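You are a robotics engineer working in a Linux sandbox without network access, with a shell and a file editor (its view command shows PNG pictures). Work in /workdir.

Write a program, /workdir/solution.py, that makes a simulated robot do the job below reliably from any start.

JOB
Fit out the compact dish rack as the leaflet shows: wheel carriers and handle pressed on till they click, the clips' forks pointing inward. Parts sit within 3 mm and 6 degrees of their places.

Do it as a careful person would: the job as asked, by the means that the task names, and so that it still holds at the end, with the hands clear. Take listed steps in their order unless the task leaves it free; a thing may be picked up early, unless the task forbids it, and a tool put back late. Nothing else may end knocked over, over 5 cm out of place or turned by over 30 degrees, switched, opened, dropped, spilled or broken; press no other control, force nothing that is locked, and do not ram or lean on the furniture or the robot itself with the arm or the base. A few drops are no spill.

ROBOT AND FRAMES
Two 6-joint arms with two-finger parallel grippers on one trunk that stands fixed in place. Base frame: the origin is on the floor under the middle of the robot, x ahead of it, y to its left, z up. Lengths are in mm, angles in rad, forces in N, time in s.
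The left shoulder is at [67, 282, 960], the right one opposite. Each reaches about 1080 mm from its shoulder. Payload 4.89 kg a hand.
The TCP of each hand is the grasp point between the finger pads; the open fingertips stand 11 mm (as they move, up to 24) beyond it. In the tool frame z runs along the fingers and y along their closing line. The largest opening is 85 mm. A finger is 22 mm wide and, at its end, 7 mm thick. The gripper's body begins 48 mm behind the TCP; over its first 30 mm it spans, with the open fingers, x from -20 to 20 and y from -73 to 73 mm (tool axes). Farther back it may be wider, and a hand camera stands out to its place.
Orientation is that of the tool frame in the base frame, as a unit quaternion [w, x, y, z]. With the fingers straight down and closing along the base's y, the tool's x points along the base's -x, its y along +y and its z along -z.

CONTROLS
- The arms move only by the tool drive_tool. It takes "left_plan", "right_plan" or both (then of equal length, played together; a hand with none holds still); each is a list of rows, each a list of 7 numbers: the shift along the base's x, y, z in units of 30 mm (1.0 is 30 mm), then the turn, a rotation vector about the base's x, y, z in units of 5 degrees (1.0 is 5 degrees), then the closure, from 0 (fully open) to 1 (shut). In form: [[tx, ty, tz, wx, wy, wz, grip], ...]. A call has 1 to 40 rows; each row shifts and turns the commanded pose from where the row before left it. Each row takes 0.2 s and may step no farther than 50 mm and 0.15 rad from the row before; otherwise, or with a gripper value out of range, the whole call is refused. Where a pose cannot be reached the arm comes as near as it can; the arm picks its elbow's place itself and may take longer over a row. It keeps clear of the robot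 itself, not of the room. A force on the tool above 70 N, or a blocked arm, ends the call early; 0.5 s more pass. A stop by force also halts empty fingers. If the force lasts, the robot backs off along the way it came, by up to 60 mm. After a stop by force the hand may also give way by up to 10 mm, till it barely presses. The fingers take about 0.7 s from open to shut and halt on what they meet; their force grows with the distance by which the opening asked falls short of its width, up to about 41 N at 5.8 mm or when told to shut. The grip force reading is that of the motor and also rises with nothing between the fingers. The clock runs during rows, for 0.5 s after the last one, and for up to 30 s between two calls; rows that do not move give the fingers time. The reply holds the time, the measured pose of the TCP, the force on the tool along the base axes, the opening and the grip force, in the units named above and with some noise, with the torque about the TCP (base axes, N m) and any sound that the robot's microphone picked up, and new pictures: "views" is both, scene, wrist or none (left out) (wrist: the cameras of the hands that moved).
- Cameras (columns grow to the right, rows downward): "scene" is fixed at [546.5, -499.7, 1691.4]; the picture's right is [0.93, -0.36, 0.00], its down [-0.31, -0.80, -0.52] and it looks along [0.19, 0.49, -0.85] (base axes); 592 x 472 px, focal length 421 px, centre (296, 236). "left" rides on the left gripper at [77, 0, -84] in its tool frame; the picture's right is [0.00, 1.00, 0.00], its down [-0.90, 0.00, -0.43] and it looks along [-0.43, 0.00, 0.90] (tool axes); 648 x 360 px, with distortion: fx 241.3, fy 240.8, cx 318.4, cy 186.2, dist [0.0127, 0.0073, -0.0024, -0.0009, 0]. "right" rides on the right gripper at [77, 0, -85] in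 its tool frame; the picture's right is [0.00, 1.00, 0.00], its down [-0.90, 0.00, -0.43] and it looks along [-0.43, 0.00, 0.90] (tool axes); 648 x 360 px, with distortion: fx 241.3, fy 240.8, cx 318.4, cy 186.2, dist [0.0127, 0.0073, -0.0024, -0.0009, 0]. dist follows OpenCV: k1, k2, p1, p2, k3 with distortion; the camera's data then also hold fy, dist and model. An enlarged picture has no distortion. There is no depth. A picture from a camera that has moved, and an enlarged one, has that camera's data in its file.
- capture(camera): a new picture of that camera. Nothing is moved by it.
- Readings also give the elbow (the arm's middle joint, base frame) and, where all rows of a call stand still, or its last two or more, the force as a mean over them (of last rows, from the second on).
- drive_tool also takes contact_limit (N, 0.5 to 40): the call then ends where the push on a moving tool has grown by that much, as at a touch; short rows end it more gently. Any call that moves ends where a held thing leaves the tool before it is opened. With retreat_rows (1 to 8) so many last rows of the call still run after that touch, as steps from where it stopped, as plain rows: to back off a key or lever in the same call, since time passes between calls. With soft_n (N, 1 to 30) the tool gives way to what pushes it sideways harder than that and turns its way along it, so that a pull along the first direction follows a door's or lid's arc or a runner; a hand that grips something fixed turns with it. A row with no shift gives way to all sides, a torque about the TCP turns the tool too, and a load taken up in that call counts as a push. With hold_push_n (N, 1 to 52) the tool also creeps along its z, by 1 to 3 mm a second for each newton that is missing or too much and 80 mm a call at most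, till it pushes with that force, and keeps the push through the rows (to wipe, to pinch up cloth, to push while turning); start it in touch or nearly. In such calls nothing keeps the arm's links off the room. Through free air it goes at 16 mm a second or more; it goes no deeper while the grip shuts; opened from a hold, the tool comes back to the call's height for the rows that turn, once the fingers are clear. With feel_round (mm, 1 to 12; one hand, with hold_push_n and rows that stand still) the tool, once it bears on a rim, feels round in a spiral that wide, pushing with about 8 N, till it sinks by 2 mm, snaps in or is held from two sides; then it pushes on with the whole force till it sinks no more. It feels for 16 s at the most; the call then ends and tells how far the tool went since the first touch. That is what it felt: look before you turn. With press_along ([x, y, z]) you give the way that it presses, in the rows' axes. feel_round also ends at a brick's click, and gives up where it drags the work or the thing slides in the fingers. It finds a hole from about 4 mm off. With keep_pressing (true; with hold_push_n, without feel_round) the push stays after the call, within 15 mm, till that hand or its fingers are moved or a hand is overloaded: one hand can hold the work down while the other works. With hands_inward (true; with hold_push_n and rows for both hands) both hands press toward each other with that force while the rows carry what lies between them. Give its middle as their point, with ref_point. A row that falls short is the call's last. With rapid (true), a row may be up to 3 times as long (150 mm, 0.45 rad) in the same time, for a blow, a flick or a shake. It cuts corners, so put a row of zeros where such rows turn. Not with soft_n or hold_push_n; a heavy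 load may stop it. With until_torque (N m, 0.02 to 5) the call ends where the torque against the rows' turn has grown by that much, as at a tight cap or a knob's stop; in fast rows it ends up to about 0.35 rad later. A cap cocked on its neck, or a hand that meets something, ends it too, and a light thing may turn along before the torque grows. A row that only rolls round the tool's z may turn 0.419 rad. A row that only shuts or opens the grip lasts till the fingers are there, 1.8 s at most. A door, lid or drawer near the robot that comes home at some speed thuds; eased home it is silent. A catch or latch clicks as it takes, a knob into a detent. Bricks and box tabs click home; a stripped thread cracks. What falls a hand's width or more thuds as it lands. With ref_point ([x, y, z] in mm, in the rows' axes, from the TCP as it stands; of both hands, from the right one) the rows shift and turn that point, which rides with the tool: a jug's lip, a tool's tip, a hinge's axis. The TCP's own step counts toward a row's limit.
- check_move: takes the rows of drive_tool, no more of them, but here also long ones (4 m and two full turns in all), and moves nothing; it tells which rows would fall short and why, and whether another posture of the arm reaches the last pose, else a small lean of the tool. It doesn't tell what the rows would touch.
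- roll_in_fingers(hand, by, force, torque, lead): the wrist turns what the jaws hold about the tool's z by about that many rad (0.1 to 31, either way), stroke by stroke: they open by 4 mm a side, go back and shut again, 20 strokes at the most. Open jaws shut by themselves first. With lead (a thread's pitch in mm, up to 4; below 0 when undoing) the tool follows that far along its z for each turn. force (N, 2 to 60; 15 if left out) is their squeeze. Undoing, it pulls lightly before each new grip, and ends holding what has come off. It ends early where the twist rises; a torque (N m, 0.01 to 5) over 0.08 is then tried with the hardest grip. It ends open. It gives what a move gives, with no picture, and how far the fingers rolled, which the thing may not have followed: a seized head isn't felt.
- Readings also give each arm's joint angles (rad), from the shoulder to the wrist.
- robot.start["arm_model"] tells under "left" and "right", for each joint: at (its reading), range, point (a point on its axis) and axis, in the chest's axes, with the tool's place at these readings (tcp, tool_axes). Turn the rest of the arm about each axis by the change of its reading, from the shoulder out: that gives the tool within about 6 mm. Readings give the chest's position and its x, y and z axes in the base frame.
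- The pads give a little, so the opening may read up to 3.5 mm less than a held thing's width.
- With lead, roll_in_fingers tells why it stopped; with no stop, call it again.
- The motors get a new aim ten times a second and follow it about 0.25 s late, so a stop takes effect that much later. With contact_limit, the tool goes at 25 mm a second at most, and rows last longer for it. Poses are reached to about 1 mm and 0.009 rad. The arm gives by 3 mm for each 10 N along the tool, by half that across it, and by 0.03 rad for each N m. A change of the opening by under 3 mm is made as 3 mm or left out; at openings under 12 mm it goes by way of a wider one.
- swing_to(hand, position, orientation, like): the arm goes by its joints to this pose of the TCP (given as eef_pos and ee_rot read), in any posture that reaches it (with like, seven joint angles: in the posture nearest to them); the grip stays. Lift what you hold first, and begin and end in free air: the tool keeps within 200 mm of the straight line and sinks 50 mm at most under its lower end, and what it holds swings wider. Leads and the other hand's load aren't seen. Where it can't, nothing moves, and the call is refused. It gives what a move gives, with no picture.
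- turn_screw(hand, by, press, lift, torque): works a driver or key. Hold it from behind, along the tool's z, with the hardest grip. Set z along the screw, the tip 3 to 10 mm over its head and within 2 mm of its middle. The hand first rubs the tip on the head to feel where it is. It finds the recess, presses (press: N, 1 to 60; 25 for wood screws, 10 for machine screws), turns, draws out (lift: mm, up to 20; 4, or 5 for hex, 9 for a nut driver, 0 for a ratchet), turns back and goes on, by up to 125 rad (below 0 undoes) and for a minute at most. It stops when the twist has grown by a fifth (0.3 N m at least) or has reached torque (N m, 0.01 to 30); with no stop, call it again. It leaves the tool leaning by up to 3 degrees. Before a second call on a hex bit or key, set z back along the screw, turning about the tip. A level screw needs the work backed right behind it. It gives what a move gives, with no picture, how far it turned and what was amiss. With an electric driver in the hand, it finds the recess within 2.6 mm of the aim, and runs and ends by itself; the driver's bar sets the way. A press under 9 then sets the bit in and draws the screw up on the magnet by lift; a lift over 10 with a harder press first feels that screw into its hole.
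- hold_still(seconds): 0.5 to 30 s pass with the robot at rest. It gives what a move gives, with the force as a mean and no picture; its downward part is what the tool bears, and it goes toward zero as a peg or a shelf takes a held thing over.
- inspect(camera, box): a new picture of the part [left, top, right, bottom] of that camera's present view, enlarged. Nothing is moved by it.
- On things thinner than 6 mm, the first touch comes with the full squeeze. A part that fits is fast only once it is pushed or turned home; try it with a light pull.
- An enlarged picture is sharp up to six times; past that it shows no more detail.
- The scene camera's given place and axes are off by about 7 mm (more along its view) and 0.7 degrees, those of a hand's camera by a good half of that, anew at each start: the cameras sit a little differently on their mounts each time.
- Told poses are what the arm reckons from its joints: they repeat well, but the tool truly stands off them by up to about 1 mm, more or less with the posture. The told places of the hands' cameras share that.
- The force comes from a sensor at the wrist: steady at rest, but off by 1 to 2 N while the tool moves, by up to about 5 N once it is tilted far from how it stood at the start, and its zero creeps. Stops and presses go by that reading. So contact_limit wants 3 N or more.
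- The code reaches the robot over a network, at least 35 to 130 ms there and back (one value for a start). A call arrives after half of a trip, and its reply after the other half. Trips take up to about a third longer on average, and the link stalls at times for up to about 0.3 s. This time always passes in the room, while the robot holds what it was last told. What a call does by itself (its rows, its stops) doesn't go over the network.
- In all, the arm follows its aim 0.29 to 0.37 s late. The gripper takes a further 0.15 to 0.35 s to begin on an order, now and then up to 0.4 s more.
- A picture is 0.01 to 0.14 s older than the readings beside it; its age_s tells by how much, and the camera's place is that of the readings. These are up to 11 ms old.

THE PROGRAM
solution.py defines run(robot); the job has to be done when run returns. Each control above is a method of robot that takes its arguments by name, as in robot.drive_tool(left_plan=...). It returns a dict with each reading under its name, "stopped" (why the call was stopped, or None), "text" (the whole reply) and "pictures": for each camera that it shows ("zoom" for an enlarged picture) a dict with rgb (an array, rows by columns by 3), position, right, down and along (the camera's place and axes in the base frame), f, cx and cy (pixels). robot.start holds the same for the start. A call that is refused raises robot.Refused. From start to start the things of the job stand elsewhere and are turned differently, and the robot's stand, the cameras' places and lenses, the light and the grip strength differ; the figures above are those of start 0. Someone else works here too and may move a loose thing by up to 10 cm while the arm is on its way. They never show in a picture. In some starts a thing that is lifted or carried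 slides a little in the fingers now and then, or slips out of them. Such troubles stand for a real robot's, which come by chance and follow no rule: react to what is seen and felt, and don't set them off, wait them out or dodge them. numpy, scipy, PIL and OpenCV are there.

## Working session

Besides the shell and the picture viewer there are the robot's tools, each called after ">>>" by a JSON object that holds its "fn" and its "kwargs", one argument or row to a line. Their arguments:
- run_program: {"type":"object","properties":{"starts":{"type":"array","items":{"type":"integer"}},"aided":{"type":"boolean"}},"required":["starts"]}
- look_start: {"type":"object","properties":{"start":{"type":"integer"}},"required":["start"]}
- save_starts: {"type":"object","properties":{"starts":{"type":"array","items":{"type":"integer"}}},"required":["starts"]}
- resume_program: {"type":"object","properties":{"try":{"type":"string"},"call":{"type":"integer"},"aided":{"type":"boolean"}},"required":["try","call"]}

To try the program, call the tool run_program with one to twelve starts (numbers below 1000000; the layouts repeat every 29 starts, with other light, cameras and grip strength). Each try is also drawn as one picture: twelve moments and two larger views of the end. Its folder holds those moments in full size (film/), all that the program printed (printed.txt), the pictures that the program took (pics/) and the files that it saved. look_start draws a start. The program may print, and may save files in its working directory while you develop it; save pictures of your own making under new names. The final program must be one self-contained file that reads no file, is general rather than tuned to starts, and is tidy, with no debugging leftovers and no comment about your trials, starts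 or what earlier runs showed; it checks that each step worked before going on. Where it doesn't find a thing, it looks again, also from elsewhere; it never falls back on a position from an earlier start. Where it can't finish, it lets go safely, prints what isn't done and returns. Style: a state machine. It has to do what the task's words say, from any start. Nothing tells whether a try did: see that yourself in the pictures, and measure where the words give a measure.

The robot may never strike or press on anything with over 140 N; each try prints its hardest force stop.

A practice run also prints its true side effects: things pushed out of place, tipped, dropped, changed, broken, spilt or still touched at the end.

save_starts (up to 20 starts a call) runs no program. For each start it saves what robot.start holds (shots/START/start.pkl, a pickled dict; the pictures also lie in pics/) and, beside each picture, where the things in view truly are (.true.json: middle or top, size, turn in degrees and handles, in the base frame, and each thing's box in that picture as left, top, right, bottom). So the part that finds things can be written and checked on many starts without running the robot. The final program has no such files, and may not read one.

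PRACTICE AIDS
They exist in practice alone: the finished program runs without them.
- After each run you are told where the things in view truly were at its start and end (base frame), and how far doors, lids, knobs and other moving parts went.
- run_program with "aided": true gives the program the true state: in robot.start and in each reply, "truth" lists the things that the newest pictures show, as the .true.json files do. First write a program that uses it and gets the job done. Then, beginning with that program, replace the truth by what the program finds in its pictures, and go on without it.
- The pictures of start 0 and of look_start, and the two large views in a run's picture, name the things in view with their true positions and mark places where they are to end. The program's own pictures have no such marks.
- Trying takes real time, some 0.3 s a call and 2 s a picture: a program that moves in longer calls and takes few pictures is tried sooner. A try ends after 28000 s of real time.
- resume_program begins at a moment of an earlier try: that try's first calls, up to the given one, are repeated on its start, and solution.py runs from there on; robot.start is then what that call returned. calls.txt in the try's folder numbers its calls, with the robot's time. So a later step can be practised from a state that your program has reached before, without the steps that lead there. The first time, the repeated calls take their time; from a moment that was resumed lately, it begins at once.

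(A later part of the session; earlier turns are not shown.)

>>> {"fn": "run_program", "kwargs": {
  "starts": [0,1,2,3,4,5,6,7,8,9],
  "aided": true
}}

```text
start 0: the program ran to its end; ended at 52 s after 25 calls; force stops 0; side effects: none; picture: runs/008_start0/film.png
truly, at the start (base frame, mm): tine row middle [704.0, 398.0, 772.0], turned -4.0 degrees; tine row middle [782.0, 368.0, 772.0], turned 165.0 degrees; tine row middle [1006.0, 211.0, 772.0], turned -3.0 degrees; tine row middle [882.0, 378.0, 772.0], turned 7.0 degrees; tine row middle [955.0, 326.0, 772.0], turned 179.0 degrees; narrow cutlery basket middle [921.0, -364.0, 777.0], turned 109.0 degrees; basket divider middle [885.0, -192.0, 791.0], turned 0.0 degrees; basket divider middle [885.0, -232.0, 791.0], turned 0.0 degrees; basket divider middle [885.0, -269.0, 791.0], turned 0.0 degrees; stem glass clip middle [609.0, -54.0, 749.0], turned 150.0 degrees; stem glass clip middle [1074.0, -176.0, 749.0], turned -117.0 degrees; wheel carrier middle [657.0, -219.0, 750.0], turned -121.0 degrees; wheel carrier middle [690.0, -354.0, 750.0], turned 78.0 degrees; wheel carrier middle [966.0, -50.0, 750.0], turned -2.0 degrees; wheel carrier middle [748.0, -226.0, 763.0], turned -8.0 degrees; rack handle middle [649.0, 342.0, 754.0], turned -101.0 degrees
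truly, at the end (base frame, mm): tine row middle [704.0, 398.0, 772.0], turned -4.0 degrees; tine row middle [782.0, 368.0, 772.0], turned 165.0 degrees; tine row middle [1006.0, 211.0, 772.0], turned -3.0 degrees; tine row middle [882.0, 378.0, 772.0], turned 7.0 degrees; tine row middle [955.0, 326.0, 772.0], turned 179.0 degrees; narrow cutlery basket middle [921.0, -364.0, 777.0], turned 109.0 degrees; basket divider middle [885.0, -192.0, 791.0], turned 0.0 degrees; basket divider middle [885.0, -232.0, 791.0], turned 0.0 degrees; basket divider middle [885.0, -269.0, 791.0], turned 0.0 degrees; stem glass clip middle [609.0, -54.0, 749.0], turned 150.0 degrees; stem glass clip middle [1074.0, -176.0, 749.0], turned -117.0 degrees; wheel carrier middle [657.0, -219.0, 750.0], turned -121.0 degrees; wheel carrier middle [690.0, -354.0, 750.0], turned 78.0 degrees; wheel carrier middle [966.0, -50.0, 750.0], turned -2.0 degrees; wheel carrier middle [748.0, -226.0, 763.0], turned -8.0 degrees; rack handle middle [649.0, 342.0, 754.0], turned -101.0 degrees

start 1: the program ran to its end; ended at 53 s after 25 calls; force stops 0; side effects: none; picture: runs/008_start1/film.png
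truly, at the start (base frame, mm): tine row middle [746.0, 308.0, 772.0], turned 0.0 degrees; tine row middle [803.0, 349.0, 772.0], turned -4.0 degrees; tine row middle [864.0, 324.0, 772.0], turned -1.0 degrees; tine row middle [909.0, 304.0, 772.0], turned 0.0 degrees; tine row middle [1048.0, 313.0, 772.0], turned -136.0 degrees; narrow cutlery basket middle [917.0, -392.0, 777.0], turned -85.0 degrees; basket divider middle [918.0, -239.0, 791.0], turned 4.0 degrees; basket divider middle [920.0, -279.0, 791.0], turned 4.0 degrees; basket divider middle [923.0, -316.0, 791.0], turned 4.0 degrees; stem glass clip middle [671.0, -358.0, 749.0], turned -161.0 degrees; stem glass clip middle [725.0, -427.0, 749.0], turned -111.0 degrees; wheel carrier middle [671.0, -237.0, 750.0], turned 176.0 degrees; wheel carrier middle [748.0, -292.0, 763.0], turned 17.0 degrees; wheel carrier middle [801.0, -268.0, 763.0], turned -5.0 degrees; wheel carrier middle [851.0, -263.0, 763.0], turned 0.0 degrees; rack handle middle [708.0, 284.0, 754.0], turned -90.0 degrees
truly, at the end (base frame, mm): tine row middle [746.0, 308.0, 772.0], turned 0.0 degrees; tine row middle [803.0, 349.0, 772.0], turned -4.0 degrees; tine row middle [864.0, 324.0, 772.0], turned -1.0 degrees; tine row middle [909.0, 304.0, 772.0], turned 0.0 degrees; tine row middle [1048.0, 313.0, 772.0], turned -136.0 degrees; narrow cutlery basket middle [917.0, -392.0, 777.0], turned -85.0 degrees; basket divider middle [918.0, -239.0, 791.0], turned 4.0 degrees; basket divider middle [920.0, -279.0, 791.0], turned 4.0 degrees; basket divider middle [923.0, -316.0, 791.0], turned 4.0 degrees; stem glass clip middle [671.0, -358.0, 749.0], turned -161.0 degrees; stem glass clip middle [725.0, -427.0, 749.0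], turned -111.0 degrees; wheel carrier middle [671.0, -237.0, 750.0], turned 176.0 degrees; wheel carrier middle [748.0, -292.0, 763.0], turned 17.0 degrees; wheel carrier middle [801.0, -268.0, 763.0], turned -5.0 degrees; wheel carrier middle [851.0, -263.0, 763.0], turned 0.0 degrees; rack handle middle [708.0, 284.0, 754.0], turned -90.0 degrees

start 2: the program ran to its end; ended at 53 s after 25 calls; force stops 0; side effects: none; picture: runs/008_start2/film.png
truly, at the start (base frame, mm): tine row middle [656.0, 382.0, 772.0], turned 1.0 degrees; tine row middle [721.0, 359.0, 772.0], turned 1.0 degrees; tine row middle [801.0, 348.0, 772.0], turned -2.0 degrees; tine row middle [860.0, 344.0, 772.0], turned 7.0 degrees; tine row middle [1022.0, 392.0, 772.0], turned 118.0 degrees; narrow cutlery basket middle [927.0, -372.0, 777.0], turned -107.0 degrees; basket divider middle [867.0, -188.0, 791.0], turned 6.0 degrees; basket divider middle [871.0, -228.0, 791.0], turned 6.0 degrees; basket divider middle [874.0, -265.0, 791.0], turned 6.0 degrees; stem glass clip middle [666.0, -324.0, 749.0], turned -84.0 degrees; stem glass clip middle [997.0, -246.0, 749.0], turned -118.0 degrees; wheel carrier middle [627.0, -222.0, 750.0], turned 35.0 degrees; wheel carrier middle [744.0, -245.0, 763.0], turned -4.0 degrees; wheel carrier middle [759.0, -374.0, 750.0], turned -59.0 degrees; wheel carrier middle [964.0, 19.0, 750.0], turned 29.0 degrees; rack handle middle [601.0, 254.0, 749.0], turned 86.0 degrees
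truly, at the end (base frame, mm): tine row middle [656.0, 382.0, 772.0], turned 1.0 degrees; tine row middle [721.0, 359.0, 772.0], turned 1.0 degrees; tine row middle [801.0, 348.0, 772.0], turned -2.0 degrees; tine row middle [860.0, 344.0, 772.0], turned 7.0 degrees; tine row middle [1022.0, 392.0, 772.0], turned 118.0 degrees; narrow cutlery basket middle [927.0, -372.0, 777.0], turned -107.0 degrees; basket divider middle [867.0, -188.0, 791.0], turned 6.0 degrees; basket divider middle [871.0, -228.0, 791.0], turned 6.0 degrees; basket divider middle [874.0, -265.0, 791.0], turned 6.0 degrees; stem glass clip middle [666.0, -324.0, 749.0], turned -84.0 degrees; stem glass clip middle [997.0, -246.0, 749.0], turned -118.0 degrees; wheel carrier middle [627.0, -222.0, 750.0], turned 35.0 degrees; wheel carrier middle [744.0, -245.0, 763.0], turned -4.0 degrees; wheel carrier middle [759.0, -374.0, 750.0], turned -59.0 degrees; wheel carrier middle [964.0, 19.0, 750.0], turned 29.0 degrees; rack handle middle [601.0, 254.0, 749.0], turned 86.0 degrees

start 3: the program ran to its end; ended at 52 s after 25 calls; force stops 0; side effects: none; picture: runs/008_start3/film.png
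truly, at the start (base frame, mm): tine row middle [697.0, 457.0, 772.0], turned 1.0 degrees; tine row middle [759.0, 460.0, 772.0], turned -2.0 degrees; tine row middle [812.0, 470.0, 772.0], turned -6.0 degrees; tine row middle [865.0, 453.0, 772.0], turned 2.0 degrees; tine row middle [993.0, 405.0, 772.0], turned -88.0 degrees; narrow cutlery basket middle [842.0, -268.0, 777.0], turned -93.0 degrees; basket divider middle [885.0, -92.0, 791.0], turned 0.0 degrees; basket divider middle [885.0, -132.0, 791.0], turned 0.0 degrees; basket divider middle [885.0, -169.0, 791.0], turned 0.0 degrees; stem glass clip middle [649.0, -206.0, 749.0], turned -90.0 degrees; stem glass clip middle [689.0, -278.0, 749.0], turned 178.0 degrees; wheel carrier middle [632.0, -123.0, 750.0], turned 135.0 degrees; wheel carrier middle [975.0, -134.0, 750.0], turned 13.0 degrees; wheel carrier middle [737.0, -146.0, 763.0], turned 13.0 degrees; wheel carrier middle [802.0, -126.0, 763.0], turned -5.0 degrees; rack handle middle [627.0, 484.0, 749.0], turned -68.0 degrees
truly, at the end (base frame, mm): tine row middle [697.0, 457.0, 772.0], turned 1.0 degrees; tine row middle [759.0, 460.0, 772.0], turned -2.0 degrees; tine row middle [812.0, 470.0, 772.0], turned -6.0 degrees; tine row middle [865.0, 453.0, 772.0], turned 2.0 degrees; tine row middle [993.0, 405.0, 772.0], turned -88.0 degrees; narrow cutlery basket middle [842.0, -268.0, 777.0], turned -93.0 degrees; basket divider middle [885.0, -92.0, 791.0], turned 0.0 degrees; basket divider middle [885.0, -132.0, 791.0], turned 0.0 degrees; basket divider middle [885.0, -169.0, 791.0], turned 0.0 degrees; stem glass clip middle [649.0, -206.0, 749.0], turned -90.0 degrees; stem glass clip middle [689.0, -278.0, 749.0], turned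 178.0 degrees; wheel carrier middle [632.0, -123.0, 750.0], turned 135.0 degrees; wheel carrier middle [975.0, -134.0, 750.0], turned 13.0 degrees; wheel carrier middle [737.0, -146.0, 763.0], turned 13.0 degrees; wheel carrier middle [802.0, -126.0, 763.0], turned -5.0 degrees; rack handle middle [627.0, 484.0, 749.0], turned -68.0 degrees

start 4: the program ran to its end; ended at 50 s after 25 calls; force stops 0; side effects: none; picture: runs/008_start4/film.png
truly, at the start (base frame, mm): tine row middle [687.0, 392.0, 772.0], turned -16.0 degrees; tine row middle [767.0, 356.0, 772.0], turned 1.0 degrees; tine row middle [818.0, 366.0, 772.0], turned 2.0 degrees; tine row middle [865.0, 353.0, 772.0], turned 2.0 degrees; tine row middle [947.0, 286.0, 772.0], turned -177.0 degrees; narrow cutlery basket middle [871.0, -379.0, 777.0], turned -88.0 degrees; basket divider middle [883.0, -205.0, 791.0], turned -3.0 degrees; basket divider middle [881.0, -245.0, 791.0], turned -3.0 degrees; basket divider middle [880.0, -281.0, 791.0], turned -3.0 degrees; stem glass clip middle [635.0, -322.0, 749.0], turned -75.0 degrees; stem glass clip middle [715.0, -329.0, 749.0], turned -105.0 degrees; wheel carrier middle [670.0, -218.0, 763.0], turned -6.0 degrees; wheel carrier middle [680.0, -425.0, 750.0], turned -90.0 degrees; wheel carrier middle [771.0, -252.0, 750.0], turned -64.0 degrees; wheel carrier middle [601.0, -219.0, 750.0], turned 171.0 degrees; rack handle middle [604.0, 392.0, 749.0], turned -84.0 degrees
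truly, at the end (base frame, mm): tine row middle [687.0, 392.0, 772.0], turned -16.0 degrees; tine row middle [767.0, 356.0, 772.0], turned 1.0 degrees; tine row middle [818.0, 366.0, 772.0], turned 2.0 degrees; tine row middle [865.0, 353.0, 772.0], turned 2.0 degrees; tine row middle [947.0, 286.0, 772.0], turned -177.0 degrees; narrow cutlery basket middle [871.0, -379.0, 777.0], turned -88.0 degrees; basket divider middle [883.0, -205.0, 791.0], turned -3.0 degrees; basket divider middle [881.0, -245.0, 791.0], turned -3.0 degrees; basket divider middle [880.0, -281.0, 791.0], turned -3.0 degrees; stem glass clip middle [635.0, -322.0, 749.0], turned -75.0 degrees; stem glass clip middle [715.0, -329.0, 749.0], turned -105.0 degrees; wheel carrier middle [670.0, -218.0, 763.0], turned -6.0 degrees; wheel carrier middle [680.0, -425.0, 750.0], turned -90.0 degrees; wheel carrier middle [771.0, -252.0, 750.0], turned -64.0 degrees; wheel carrier middle [601.0, -219.0, 750.0], turned 171.0 degrees; rack handle middle [604.0, 392.0, 749.0], turned -84.0 degrees

start 5: the program ran to its end; ended at 55 s after 25 calls; force stops 0; side effects: none; picture: runs/008_start5/film.png
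truly, at the start (base frame, mm): tine row middle [700.0, 433.0, 772.0], turned -2.0 degrees; tine row middle [761.0, 393.0, 772.0], turned -2.0 degrees; tine row middle [835.0, 415.0, 772.0], turned -4.0 degrees; tine row middle [951.0, 275.0, 772.0], turned -169.0 degrees; tine row middle [1069.0, 439.0, 772.0], turned -118.0 degrees; narrow cutlery basket middle [880.0, -326.0, 777.0], turned -87.0 degrees; basket divider middle [934.0, -139.0, 791.0], turned -4.0 degrees; basket divider middle [931.0, -179.0, 791.0], turned -4.0 degrees; basket divider middle [928.0, -216.0, 791.0], turned -4.0 degrees; stem glass clip middle [635.0, -178.0, 749.0], turned -1.0 degrees; stem glass clip middle [713.0, -327.0, 749.0], turned -107.0 degrees; wheel carrier middle [696.0, -217.0, 763.0], turned -15.0 degrees; wheel carrier middle [965.0, -16.0, 750.0], turned 47.0 degrees; wheel carrier middle [758.0, -179.0, 763.0], turned -9.0 degrees; wheel carrier middle [845.0, -188.0, 763.0], turned -28.0 degrees; rack handle middle [645.0, 362.0, 749.0], turned -92.0 degrees
truly, at the end (base frame, mm): tine row middle [700.0, 433.0, 772.0], turned -2.0 degrees; tine row middle [761.0, 393.0, 772.0], turned -2.0 degrees; tine row middle [835.0, 415.0, 772.0], turned -4.0 degrees; tine row middle [951.0, 275.0, 772.0], turned -169.0 degrees; tine row middle [1069.0, 439.0, 772.0], turned -118.0 degrees; narrow cutlery basket middle [880.0, -326.0, 777.0], turned -87.0 degrees; basket divider middle [934.0, -139.0, 791.0], turned -4.0 degrees; basket divider middle [931.0, -179.0, 791.0], turned -4.0 degrees; basket divider middle [928.0, -216.0, 791.0], turned -4.0 degrees; stem glass clip middle [635.0, -178.0, 749.0], turned -1.0 degrees; stem glass clip middle [713.0,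 -327.0, 749.0], turned -107.0 degrees; wheel carrier middle [696.0, -217.0, 763.0], turned -15.0 degrees; wheel carrier middle [965.0, -16.0, 750.0], turned 47.0 degrees; wheel carrier middle [758.0, -179.0, 763.0], turned -9.0 degrees; wheel carrier middle [845.0, -188.0, 763.0], turned -28.0 degrees; rack handle middle [645.0, 362.0, 749.0], turned -92.0 degrees

start 6: the program ran to its end; ended at 53 s after 25 calls; force stops 0; side effects: none; picture: runs/008_start6/film.png
truly, at the start (base frame, mm): tine row middle [709.0, 359.0, 772.0], turned 0.0 degrees; tine row middle [753.0, 353.0, 772.0], turned -1.0 degrees; tine row middle [801.0, 384.0, 772.0], turned -1.0 degrees; tine row middle [987.0, 332.0, 772.0], turned 4.0 degrees; tine row middle [873.0, 370.0, 772.0], turned 4.0 degrees; narrow cutlery basket middle [903.0, -373.0, 777.0], turned -104.0 degrees; basket divider middle [877.0, -193.0, 791.0], turned -3.0 degrees; basket divider middle [875.0, -233.0, 791.0], turned -3.0 degrees; basket divider middle [873.0, -270.0, 791.0], turned -3.0 degrees; stem glass clip middle [795.0, -252.0, 749.0], turned 170.0 degrees; stem glass clip middle [614.0, -386.0, 749.0], turned -28.0 degrees; wheel carrier middle [638.0, -288.0, 750.0], turned 136.0 degrees; wheel carrier middle [714.0, -245.0, 763.0], turned -5.0 degrees; wheel carrier middle [754.0, -217.0, 763.0], turned 0.0 degrees; wheel carrier middle [991.0, -123.0, 750.0], turned -24.0 degrees; rack handle middle [639.0, 325.0, 749.0], turned -83.0 degrees
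truly, at the end (base frame, mm): tine row middle [709.0, 359.0, 772.0], turned 0.0 degrees; tine row middle [753.0, 353.0, 772.0], turned -1.0 degrees; tine row middle [801.0, 384.0, 772.0], turned -1.0 degrees; tine row middle [987.0, 332.0, 772.0], turned 4.0 degrees; tine row middle [873.0, 370.0, 772.0], turned 4.0 degrees; narrow cutlery basket middle [903.0, -373.0, 777.0], turned -104.0 degrees; basket divider middle [877.0, -193.0, 791.0], turned -3.0 degrees; basket divider middle [875.0, -233.0, 791.0], turned -3.0 degrees; basket divider middle [873.0, -270.0, 791.0], turned -3.0 degrees; stem glass clip middle [795.0, -252.0, 749.0], turned 170.0 degrees; stem glass clip middle [614.0, -386.0, 749.0], turned -28.0 degrees; wheel carrier middle [638.0, -288.0, 750.0], turned 136.0 degrees; wheel carrier middle [714.0, -245.0, 763.0], turned -5.0 degrees; wheel carrier middle [754.0, -217.0, 763.0], turned 0.0 degrees; wheel carrier middle [991.0, -123.0, 750.0], turned -24.0 degrees; rack handle middle [639.0, 325.0, 749.0], turned -83.0 degrees

start 7: the program ran to its end; ended at 53 s after 25 calls; force stops 0; side effects: none; picture: runs/008_start7/film.png
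truly, at the start (base frame, mm): tine row middle [700.0, 321.0, 772.0], turned -1.0 degrees; tine row middle [746.0, 303.0, 772.0], turned -3.0 degrees; tine row middle [965.0, 122.0, 772.0], turned -1.0 degrees; tine row middle [864.0, 312.0, 772.0], turned 168.0 degrees; tine row middle [993.0, 312.0, 772.0], turned 41.0 degrees; narrow cutlery basket middle [883.0, -400.0, 777.0], turned 97.0 degrees; basket divider middle [873.0, -234.0, 791.0], turned -1.0 degrees; basket divider middle [872.0, -274.0, 791.0], turned -1.0 degrees; basket divider middle [872.0, -311.0, 791.0], turned -1.0 degrees; stem glass clip middle [649.0, -310.0, 749.0], turned -24.0 degrees; stem glass clip middle [677.0, -410.0, 749.0], turned 135.0 degrees; wheel carrier middle [959.0, -185.0, 750.0], turned -169.0 degrees; wheel carrier middle [609.0, -179.0, 750.0], turned -178.0 degrees; wheel carrier middle [737.0, -300.0, 763.0], turned -17.0 degrees; wheel carrier middle [799.0, -263.0, 763.0], turned 2.0 degrees; rack handle middle [644.0, 313.0, 749.0], turned -76.0 degrees
truly, at the end (base frame, mm): tine row middle [700.0, 321.0, 772.0], turned -1.0 degrees; tine row middle [746.0, 303.0, 772.0], turned -3.0 degrees; tine row middle [965.0, 122.0, 772.0], turned -1.0 degrees; tine row middle [864.0, 312.0, 772.0], turned 168.0 degrees; tine row middle [993.0, 312.0, 772.0], turned 41.0 degrees; narrow cutlery basket middle [883.0, -400.0, 777.0], turned 97.0 degrees; basket divider middle [873.0, -234.0, 791.0], turned -1.0 degrees; basket divider middle [872.0, -274.0, 791.0], turned -1.0 degrees; basket divider middle [872.0, -311.0, 791.0], turned -1.0 degrees; stem glass clip middle [649.0, -310.0, 749.0], turned -24.0 degrees; stem glass clip middle [677.0, -410.0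, 749.0], turned 135.0 degrees; wheel carrier middle [959.0, -185.0, 750.0], turned -169.0 degrees; wheel carrier middle [609.0, -179.0, 750.0], turned -178.0 degrees; wheel carrier middle [737.0, -300.0, 763.0], turned -17.0 degrees; wheel carrier middle [799.0, -263.0, 763.0], turned 2.0 degrees; rack handle middle [644.0, 313.0, 749.0], turned -76.0 degrees

start 8: the program ran to its end; ended at 53 s after 25 calls; force stops 0; side effects: none; picture: runs/008_start8/film.png
truly, at the start (base frame, mm): tine row middle [691.0, 291.0, 772.0], turned 3.0 degrees; tine row middle [740.0, 271.0, 772.0], turned -1.0 degrees; tine row middle [840.0, 275.0, 772.0], turned 3.0 degrees; tine row middle [964.0, 52.0, 772.0], turned 168.0 degrees; tine row middle [1029.0, 274.0, 772.0], turned 121.0 degrees; narrow cutlery basket middle [937.0, -471.0, 777.0], turned -95.0 degrees; basket divider middle [930.0, -293.0, 791.0], turned -8.0 degrees; basket divider middle [925.0, -333.0, 791.0], turned -8.0 degrees; basket divider middle [919.0, -369.0, 791.0], turned -8.0 degrees; stem glass clip middle [784.0, -328.0, 749.0], turned -168.0 degrees; stem glass clip middle [749.0, -428.0, 749.0], turned 30.0 degrees; wheel carrier middle [640.0, -352.0, 763.0], turned 4.0 degrees; wheel carrier middle [708.0, -329.0, 763.0], turned -12.0 degrees; wheel carrier middle [655.0, -477.0, 750.0], turned -93.0 degrees; wheel carrier middle [845.0, -340.0, 763.0], turned 6.0 degrees; rack handle middle [631.0, 221.0, 749.0], turned 101.0 degrees
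truly, at the end (base frame, mm): tine row middle [691.0, 291.0, 772.0], turned 3.0 degrees; tine row middle [740.0, 271.0, 772.0], turned -1.0 degrees; tine row middle [840.0, 275.0, 772.0], turned 3.0 degrees; tine row middle [964.0, 52.0, 772.0], turned 168.0 degrees; tine row middle [1029.0, 274.0, 772.0], turned 121.0 degrees; narrow cutlery basket middle [937.0, -471.0, 777.0], turned -95.0 degrees; basket divider middle [930.0, -293.0, 791.0], turned -8.0 degrees; basket divider middle [925.0, -333.0, 791.0], turned -8.0 degrees; basket divider middle [919.0, -369.0, 791.0], turned -8.0 degrees; stem glass clip middle [784.0, -328.0, 749.0], turned -168.0 degrees; stem glass clip middle [749.0, -428.0, 749.0], turned 30.0 degrees; wheel carrier middle [640.0, -352.0, 763.0], turned 4.0 degrees; wheel carrier middle [708.0, -329.0, 763.0], turned -12.0 degrees; wheel carrier middle [655.0, -477.0, 750.0], turned -93.0 degrees; wheel carrier middle [845.0, -340.0, 763.0], turned 6.0 degrees; rack handle middle [631.0, 221.0, 749.0], turned 101.0 degrees

start 9: the program ran to its end; ended at 51 s after 25 calls; force stops 0; side effects: none; picture: runs/008_start9/film.png
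truly, at the start (base frame, mm): tine row middle [699.0, 268.0, 772.0], turned -5.0 degrees; tine row middle [752.0, 248.0, 772.0], turned 3.0 degrees; tine row middle [810.0, 274.0, 772.0], turned 0.0 degrees; tine row middle [884.0, 251.0, 772.0], turned 0.0 degrees; tine row middle [1057.0, 323.0, 772.0], turned 156.0 degrees; narrow cutlery basket middle [913.0, -464.0, 777.0], turned -90.0 degrees; basket divider middle [960.0, -308.0, 791.0], turned -6.0 degrees; basket divider middle [956.0, -348.0, 791.0], turned -6.0 degrees; basket divider middle [952.0, -385.0, 791.0], turned -6.0 degrees; stem glass clip middle [658.0, -456.0, 749.0], turned -58.0 degrees; stem glass clip middle [615.0, -216.0, 749.0], turned 160.0 degrees; wheel carrier middle [642.0, -318.0, 763.0], turned 12.0 degrees; wheel carrier middle [750.0, -454.0, 750.0], turned -164.0 degrees; wheel carrier middle [740.0, -315.0, 750.0], turned 18.0 degrees; wheel carrier middle [937.0, -180.0, 750.0], turned 6.0 degrees; rack handle middle [623.0, 237.0, 754.0], turned -81.0 degrees
truly, at the end (base frame, mm): tine row middle [699.0, 268.0, 772.0], turned -5.0 degrees; tine row middle [752.0, 248.0, 772.0], turned 3.0 degrees; tine row middle [810.0, 274.0, 772.0], turned 0.0 degrees; tine row middle [884.0, 251.0, 772.0], turned 0.0 degrees; tine row middle [1057.0, 323.0, 772.0], turned 156.0 degrees; narrow cutlery basket middle [913.0, -464.0, 777.0], turned -90.0 degrees; basket divider middle [960.0, -308.0, 791.0], turned -6.0 degrees; basket divider middle [956.0, -348.0, 791.0], turned -6.0 degrees; basket divider middle [952.0, -385.0, 791.0], turned -6.0 degrees; stem glass clip middle [658.0, -456.0, 749.0], turned -58.0 degrees; stem glass clip middle [615.0, -216.0, 749.0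], turned 160.0 degrees; wheel carrier middle [642.0, -318.0, 763.0], turned 12.0 degrees; wheel carrier middle [750.0, -454.0, 750.0], turned -164.0 degrees; wheel carrier middle [740.0, -315.0, 750.0], turned 18.0 degrees; wheel carrier middle [937.0, -180.0, 750.0], turned 6.0 degrees; rack handle middle [623.0, 237.0, 754.0], turned -81.0 degrees
```

```bash
cd /workdir && ls && cat build.sh && wc -l src/*.py && cat src/a_geometry.py src/c_shapes.py
```

```text
ba.py
build.sh
d_left.npy
d_right.npy
dev.py
devtail.py
e1.py
e2.py
fit_parts.py
fit_rack.py
fit_rack2.py
fit_rack3.py
geo.py
metro.py
mont.py
old
ortho.py
ortho2.py
part_basket.pkl
part_cl.pkl
part_clip.pkl
part_cu.pkl
part_divs.pkl
part_handle.pkl
part_tine.pkl
pics
rack0.pkl
rack1.pkl
rack2.pkl
runs
sheet.py
shots
solution.py
src
start0
truth.py
#!/bin/bash
cd /workdir; cat src/*.py "$@" > solution.py
  126 src/a_geometry.py
  106 src/c_shapes.py
  167 src/d_view.py
  120 src/f_arm.py
  519 total
"""Fits out the compact dish rack in the leaflet's order.

Each hand camera is calibrated on the rack and on its own fingers. Parts are found by
their colours, then measured by fitting models of their outlines to the pictures. A part
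that one grasp can't take to its place is set down on the table and taken anew.
Lengths are in mm, forces in N; poses are 4 x 4 matrices.
"""
import itertools
from collections import namedtuple

import cv2
import numpy as np
from scipy import ndimage
from scipy.spatial import ConvexHull
from scipy.spatial.transform import Rotation

# ---------------------------------------------------------------- geometry

X, Y, Z = np.eye(3)


def turn(axis, degrees):
    return Rotation.from_rotvec(np.radians(degrees) * np.asarray(axis, float)).as_matrix()


def frame(rotation=None, position=(0, 0, 0)):
    T = np.eye(4)
    if rotation is not None:
        T[:3, :3] = rotation
    T[:3, 3] = position
    return T


def inverse(T):
    return frame(T[:3, :3].T, -T[:3, :3].T @ T[:3, 3])


def apply(T, points):
    return np.asarray(points, float) @ T[:3, :3].T + T[:3, 3]


def shifted(T, shift):
    moved = np.array(T, float)
    moved[..., :3, 3] += shift
    return moved


def twist(six, centre=np.zeros(3)):
    """A shift (mm) and a turn (rad) about centre, as one transform."""
    R = Rotation.from_rotvec(six[3:]).as_matrix()
    return frame(R, six[:3] + centre - R @ centre)


def rotation_between(A, B):
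    return Rotation.from_matrix(B[:3, :3] @ A[:3, :3].T).as_rotvec()


def gap(A, B):
    """How far two poses lie apart, in mm and in degrees."""
    return np.linalg.norm(A[:3, 3] - B[:3, 3]), np.degrees(np.linalg.norm(rotation_between(A, B)))


def unit(v):
    return v / np.maximum(np.linalg.norm(v, axis=-1, keepdims=True), 1e-9)


def ramp(value, zero, one):
    return np.clip((value - zero) / (one - zero), 0.0, 1.0)


class Solid:
    """A convex piece: the hull of its corners, grown by a radius. Only traced ones give edges."""

    def __init__(self, corners, tint, radius=0.0, traced=True):
        self.corners, self.tint = np.asarray(corners, float), tint
        self.radius, self.traced = radius, traced
        points = self.corners
        if len(points) == 2:
            along = unit(points[1] - points[0])
            side = unit(np.cross(along, (0.3, 0.5, 0.81)))
            ring = [turn(along, a) @ side * 0.01 for a in range(0, 360, 45)]
            points = (points[:, None] + ring).reshape(-1, 3)
        planes = ConvexHull(points).equations
        planes = planes[np.unique(planes.round(4) + 0.0, axis=0, return_index=True)[1]]
        self.planes = planes - (0, 0, 0, radius)


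Body = namedtuple("Body", "solids pose")


def about(half, middle=0.0):
    return middle - half, middle + half


def box(x, y, z, tint, radius=0.0, traced=True):
    spans = [(min(s) + radius, max(s) - radius) for s in (x, y, z)]
    return Solid(list(itertools.product(*spans)), tint, radius, traced)


def rod(start, end, radius, tint):
    return Solid([start, end], tint, radius)


def corners_of(solids):
    return np.concatenate([s.corners + sign * s.radius * axis
                           for s in solids for sign in (-1, 1) for axis in (X, Y, Z)])


def depth_inside(solids, points):
    """How deep points lie in the solids; negative outside."""
    return np.max([-(points @ s.planes[:, :3].T + s.planes[:, 3]).max(axis=-1) for s in solids], axis=0)


def first_hit(body, origins, ways):
    """Distance along each ray to the first solid of body, and that solid's index."""
    local = inverse(body.pose)
    origins, ways = apply(local, origins), ways @ local[:3, :3].T
    nearest, which = np.full(len(ways), np.inf), np.full(len(ways), -1)
    for index, solid in enumerate(body.solids):
        slope = solid.planes[:, :3] @ ways.T
        slope[np.abs(slope) < 1e-9] = 1e-9
        reach = -(solid.planes[:, :3] @ np.atleast_2d(origins).T + solid.planes[:, 3:]) / slope
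        enter = np.where(slope < 0, reach, 0).max(axis=0)
        hit = (enter < np.where(slope > 0, reach, np.inf).min(axis=0)) & (enter < nearest)
        nearest[hit], which[hit] = enter[hit], index
    return nearest, which


# ---------------------------------------------------------------- shapes
# Every shape stands on its origin with z up, as it does in the finished rack.

BOTH = (-1, 1)
PEG_ROWS = (-38.8, 1.2, 41.2, 81.2, 121.2)
POSTS = (21.1, 101.1)
GROOVES = (-46.0, 0.0, 46.0)


def rack_shape():
    solids = [box(about(130.5), about(163.8), (0, 19.7), "wood")]
    for s in BOTH:
        for z in (22, 64.9, 97.7):
            solids += [rod((118 * s, -141, z), (118 * s, 141, z), 2, "wire"),
                       rod((-105, 154.2 * s, z), (105, 154.2 * s, z), 2, "wire")]
        solids += [rod((118 * s, y, 32), (118 * s, y, 97), 2, "wire") for y in range(-140, 141, 40)]
        solids += [rod((x, 154.2 * s, 32), (x, 154.2 * s, 97), 2, "wire") for x in (-85, -30, 30, 85)]
        solids += [rod((30 * s, -144, 22), (30 * s, 144, 22), 2, "wire"),
                   box((76.4 * s, 102.5 * s), (-145, 139), (24, 27.8), "dark"),
                   box((96 * s, 101 * s), (-139, -80), (27.8, 40), "dark", traced=False),
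                   box((76.4 * s, 96 * s), (-144.3, -139.3), (27.8, 40), "dark", traced=False),
                   box((76.4 * s, 96 * s), (-79.5, -74.5), (27.8, 40), "dark", traced=False),
                   box((120.5 * s, 130.5 * s), about(105), (19.7, 26), "wood", traced=False),
                   box(about(12), (156.5 * s, 163.8 * s), (19.7, 26), "wood", traced=False)]
        for t in BOTH:
            solids += [box(about(12, 64 * s), (152.4 * t, 188 * t), (31.6, 31.7), "steel"),
                       box(about(11.2, 64 * s), (153 * t, 187.2 * t), (22, 31), "table", traced=False),
                       box(about(7, 64 * s), about(2, 180 * t), (31.7, 47.7), "steel", traced=False)]
    solids += [rod((-108, y, 22.5), (108, y, 22.5), 2, "wire") for y in range(-140, 141, 40)]
    for y in POSTS:
        solids += [box(about(9.8, 118), about(9.8, y), (94, 101.7), "dark", 0.8),
                   box(about(3.5, 118), about(3.5, y), (101.7, 118.3), "dark", 0.8)]
    return solids + [box(about(6.7, -118), about(44), (101.6, 101.7), "steel"),
                     box(about(6.2, -118), about(43.5), (94, 101), "table", traced=False),
                     box(about(2, -118), about(24.7), (101.7, 117.7), "steel", traced=False)]


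def carrier_shape():
    solids = [box(about(9.8), about(18), (16, 34.5), "grey"), box(about(9.9), about(18), (34, 46), "grey", 1.5)]
    angles = np.radians(np.arange(0, 360, 15))
    for s in BOTH:
        solids.append(Solid([(x, 34.7 * s + 16 * np.cos(a), 16 + 16 * np.sin(a))
                             for x in about(6.5) for a in angles], "white"))
        solids += [box((7.3 * t, 9.8 * t), (17.5 * s, 39.6 * s), (13.2, 23.8), "grey") for t in BOTH]
    return solids


def tine_shape():
    solids = [box(about(6), about(16), (4, 64), "blue", 1.5), rod((0, -77, 8.2), (0, 77, 8.2), 2.5, "wire")]
    for s in BOTH:
        solids.append(box(about(12), about(8, 85 * s), (0, 14), "blue", 0.5))
        solids += [rod((0, y * s, 10), (0, y * s, 48), 1.8, "wire") for y in (33, 51, 69)]
    return solids


def basket_shape():
    solids = [box(about(29), about(95), (0, 3), "dark")]
    for s in BOTH:
        solids += [box((26 * s, 29 * s), about(95), (72, 75), "grey"),
                   box(about(29), (92 * s, 95 * s), (72, 75), "grey"),
                   box((26 * s, 28.8 * s), about(94), (3, 72), "dark", traced=False),
                   box(about(28), (92 * s, 94.8 * s), (3, 72), "dark", traced=False)]
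        solids += [box((26 * s, 29 * s), (92 * t, 95 * t), (3, 72), "dark") for t in BOTH]
    return solids


def divider_shape():
    return [box(about(1.5), about(25.5), (0, 72), "white"), box(about(3), about(16), (72, 92), "white", 1)]


def clip_shape():
    prong = ((4.2, 26), (9.9, 26), (3.4, 42), (9.9, 46), (7.7, 49.7), (8.3, 49.7))
    return ([box(about(10), about(10), (0, 18), "white", 0.5), box(about(10), (10, 26), (0, 5), "white", 0.5)]
            + [Solid([(x * s, y, z) for x, y in prong for z in (0, 5)], "white") for s in BOTH])


def handle_shape():
    return ([box(about(9), about(55), (0, 28), "blue", 1.5)]
            + [box((8.5 * s, 9.4 * s), about(47), (5, 18), "steel") for s in BOTH])


def holder_shape():
    return [box(about(60), about(34), (0, 26), "wood")]


def fingertip(width):
    """How far the fingertips stand beyond the TCP at this opening."""
    return np.sqrt(57.15 ** 2 - (width / 2 - 5) ** 2) - 32.3


def finger_shape(width):
    """Both fingers in the tool frame; only the pads are traced."""
    tip, solids = fingertip(width), []
    outline = [(s * x, tip - z) for s in BOTH for x, z in ((11, 37), (11, 3.5), (10, 1), (7.5, 0))]
    for s in BOTH:
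        inner = width / 2
        solids += [Solid([(x, s * y, z) for x, z in outline for y in (inner, inner + 7)], "black"),
                   box(about(8), (s * (inner + 6), s * (inner + 14)), (tip - 40, tip - 5), "black", traced=False),
                   box(about(15), (s * (inner - 1.5), s * (inner + 18)), (tip - 60, tip - 35), "black", traced=False),
                   box(about(20), (s * (inner - 5), s * (inner + 38)), (-70, tip - 43), "black", traced=False)]
    return solids


RACK, HOLDER = rack_shape(), holder_shape()
```

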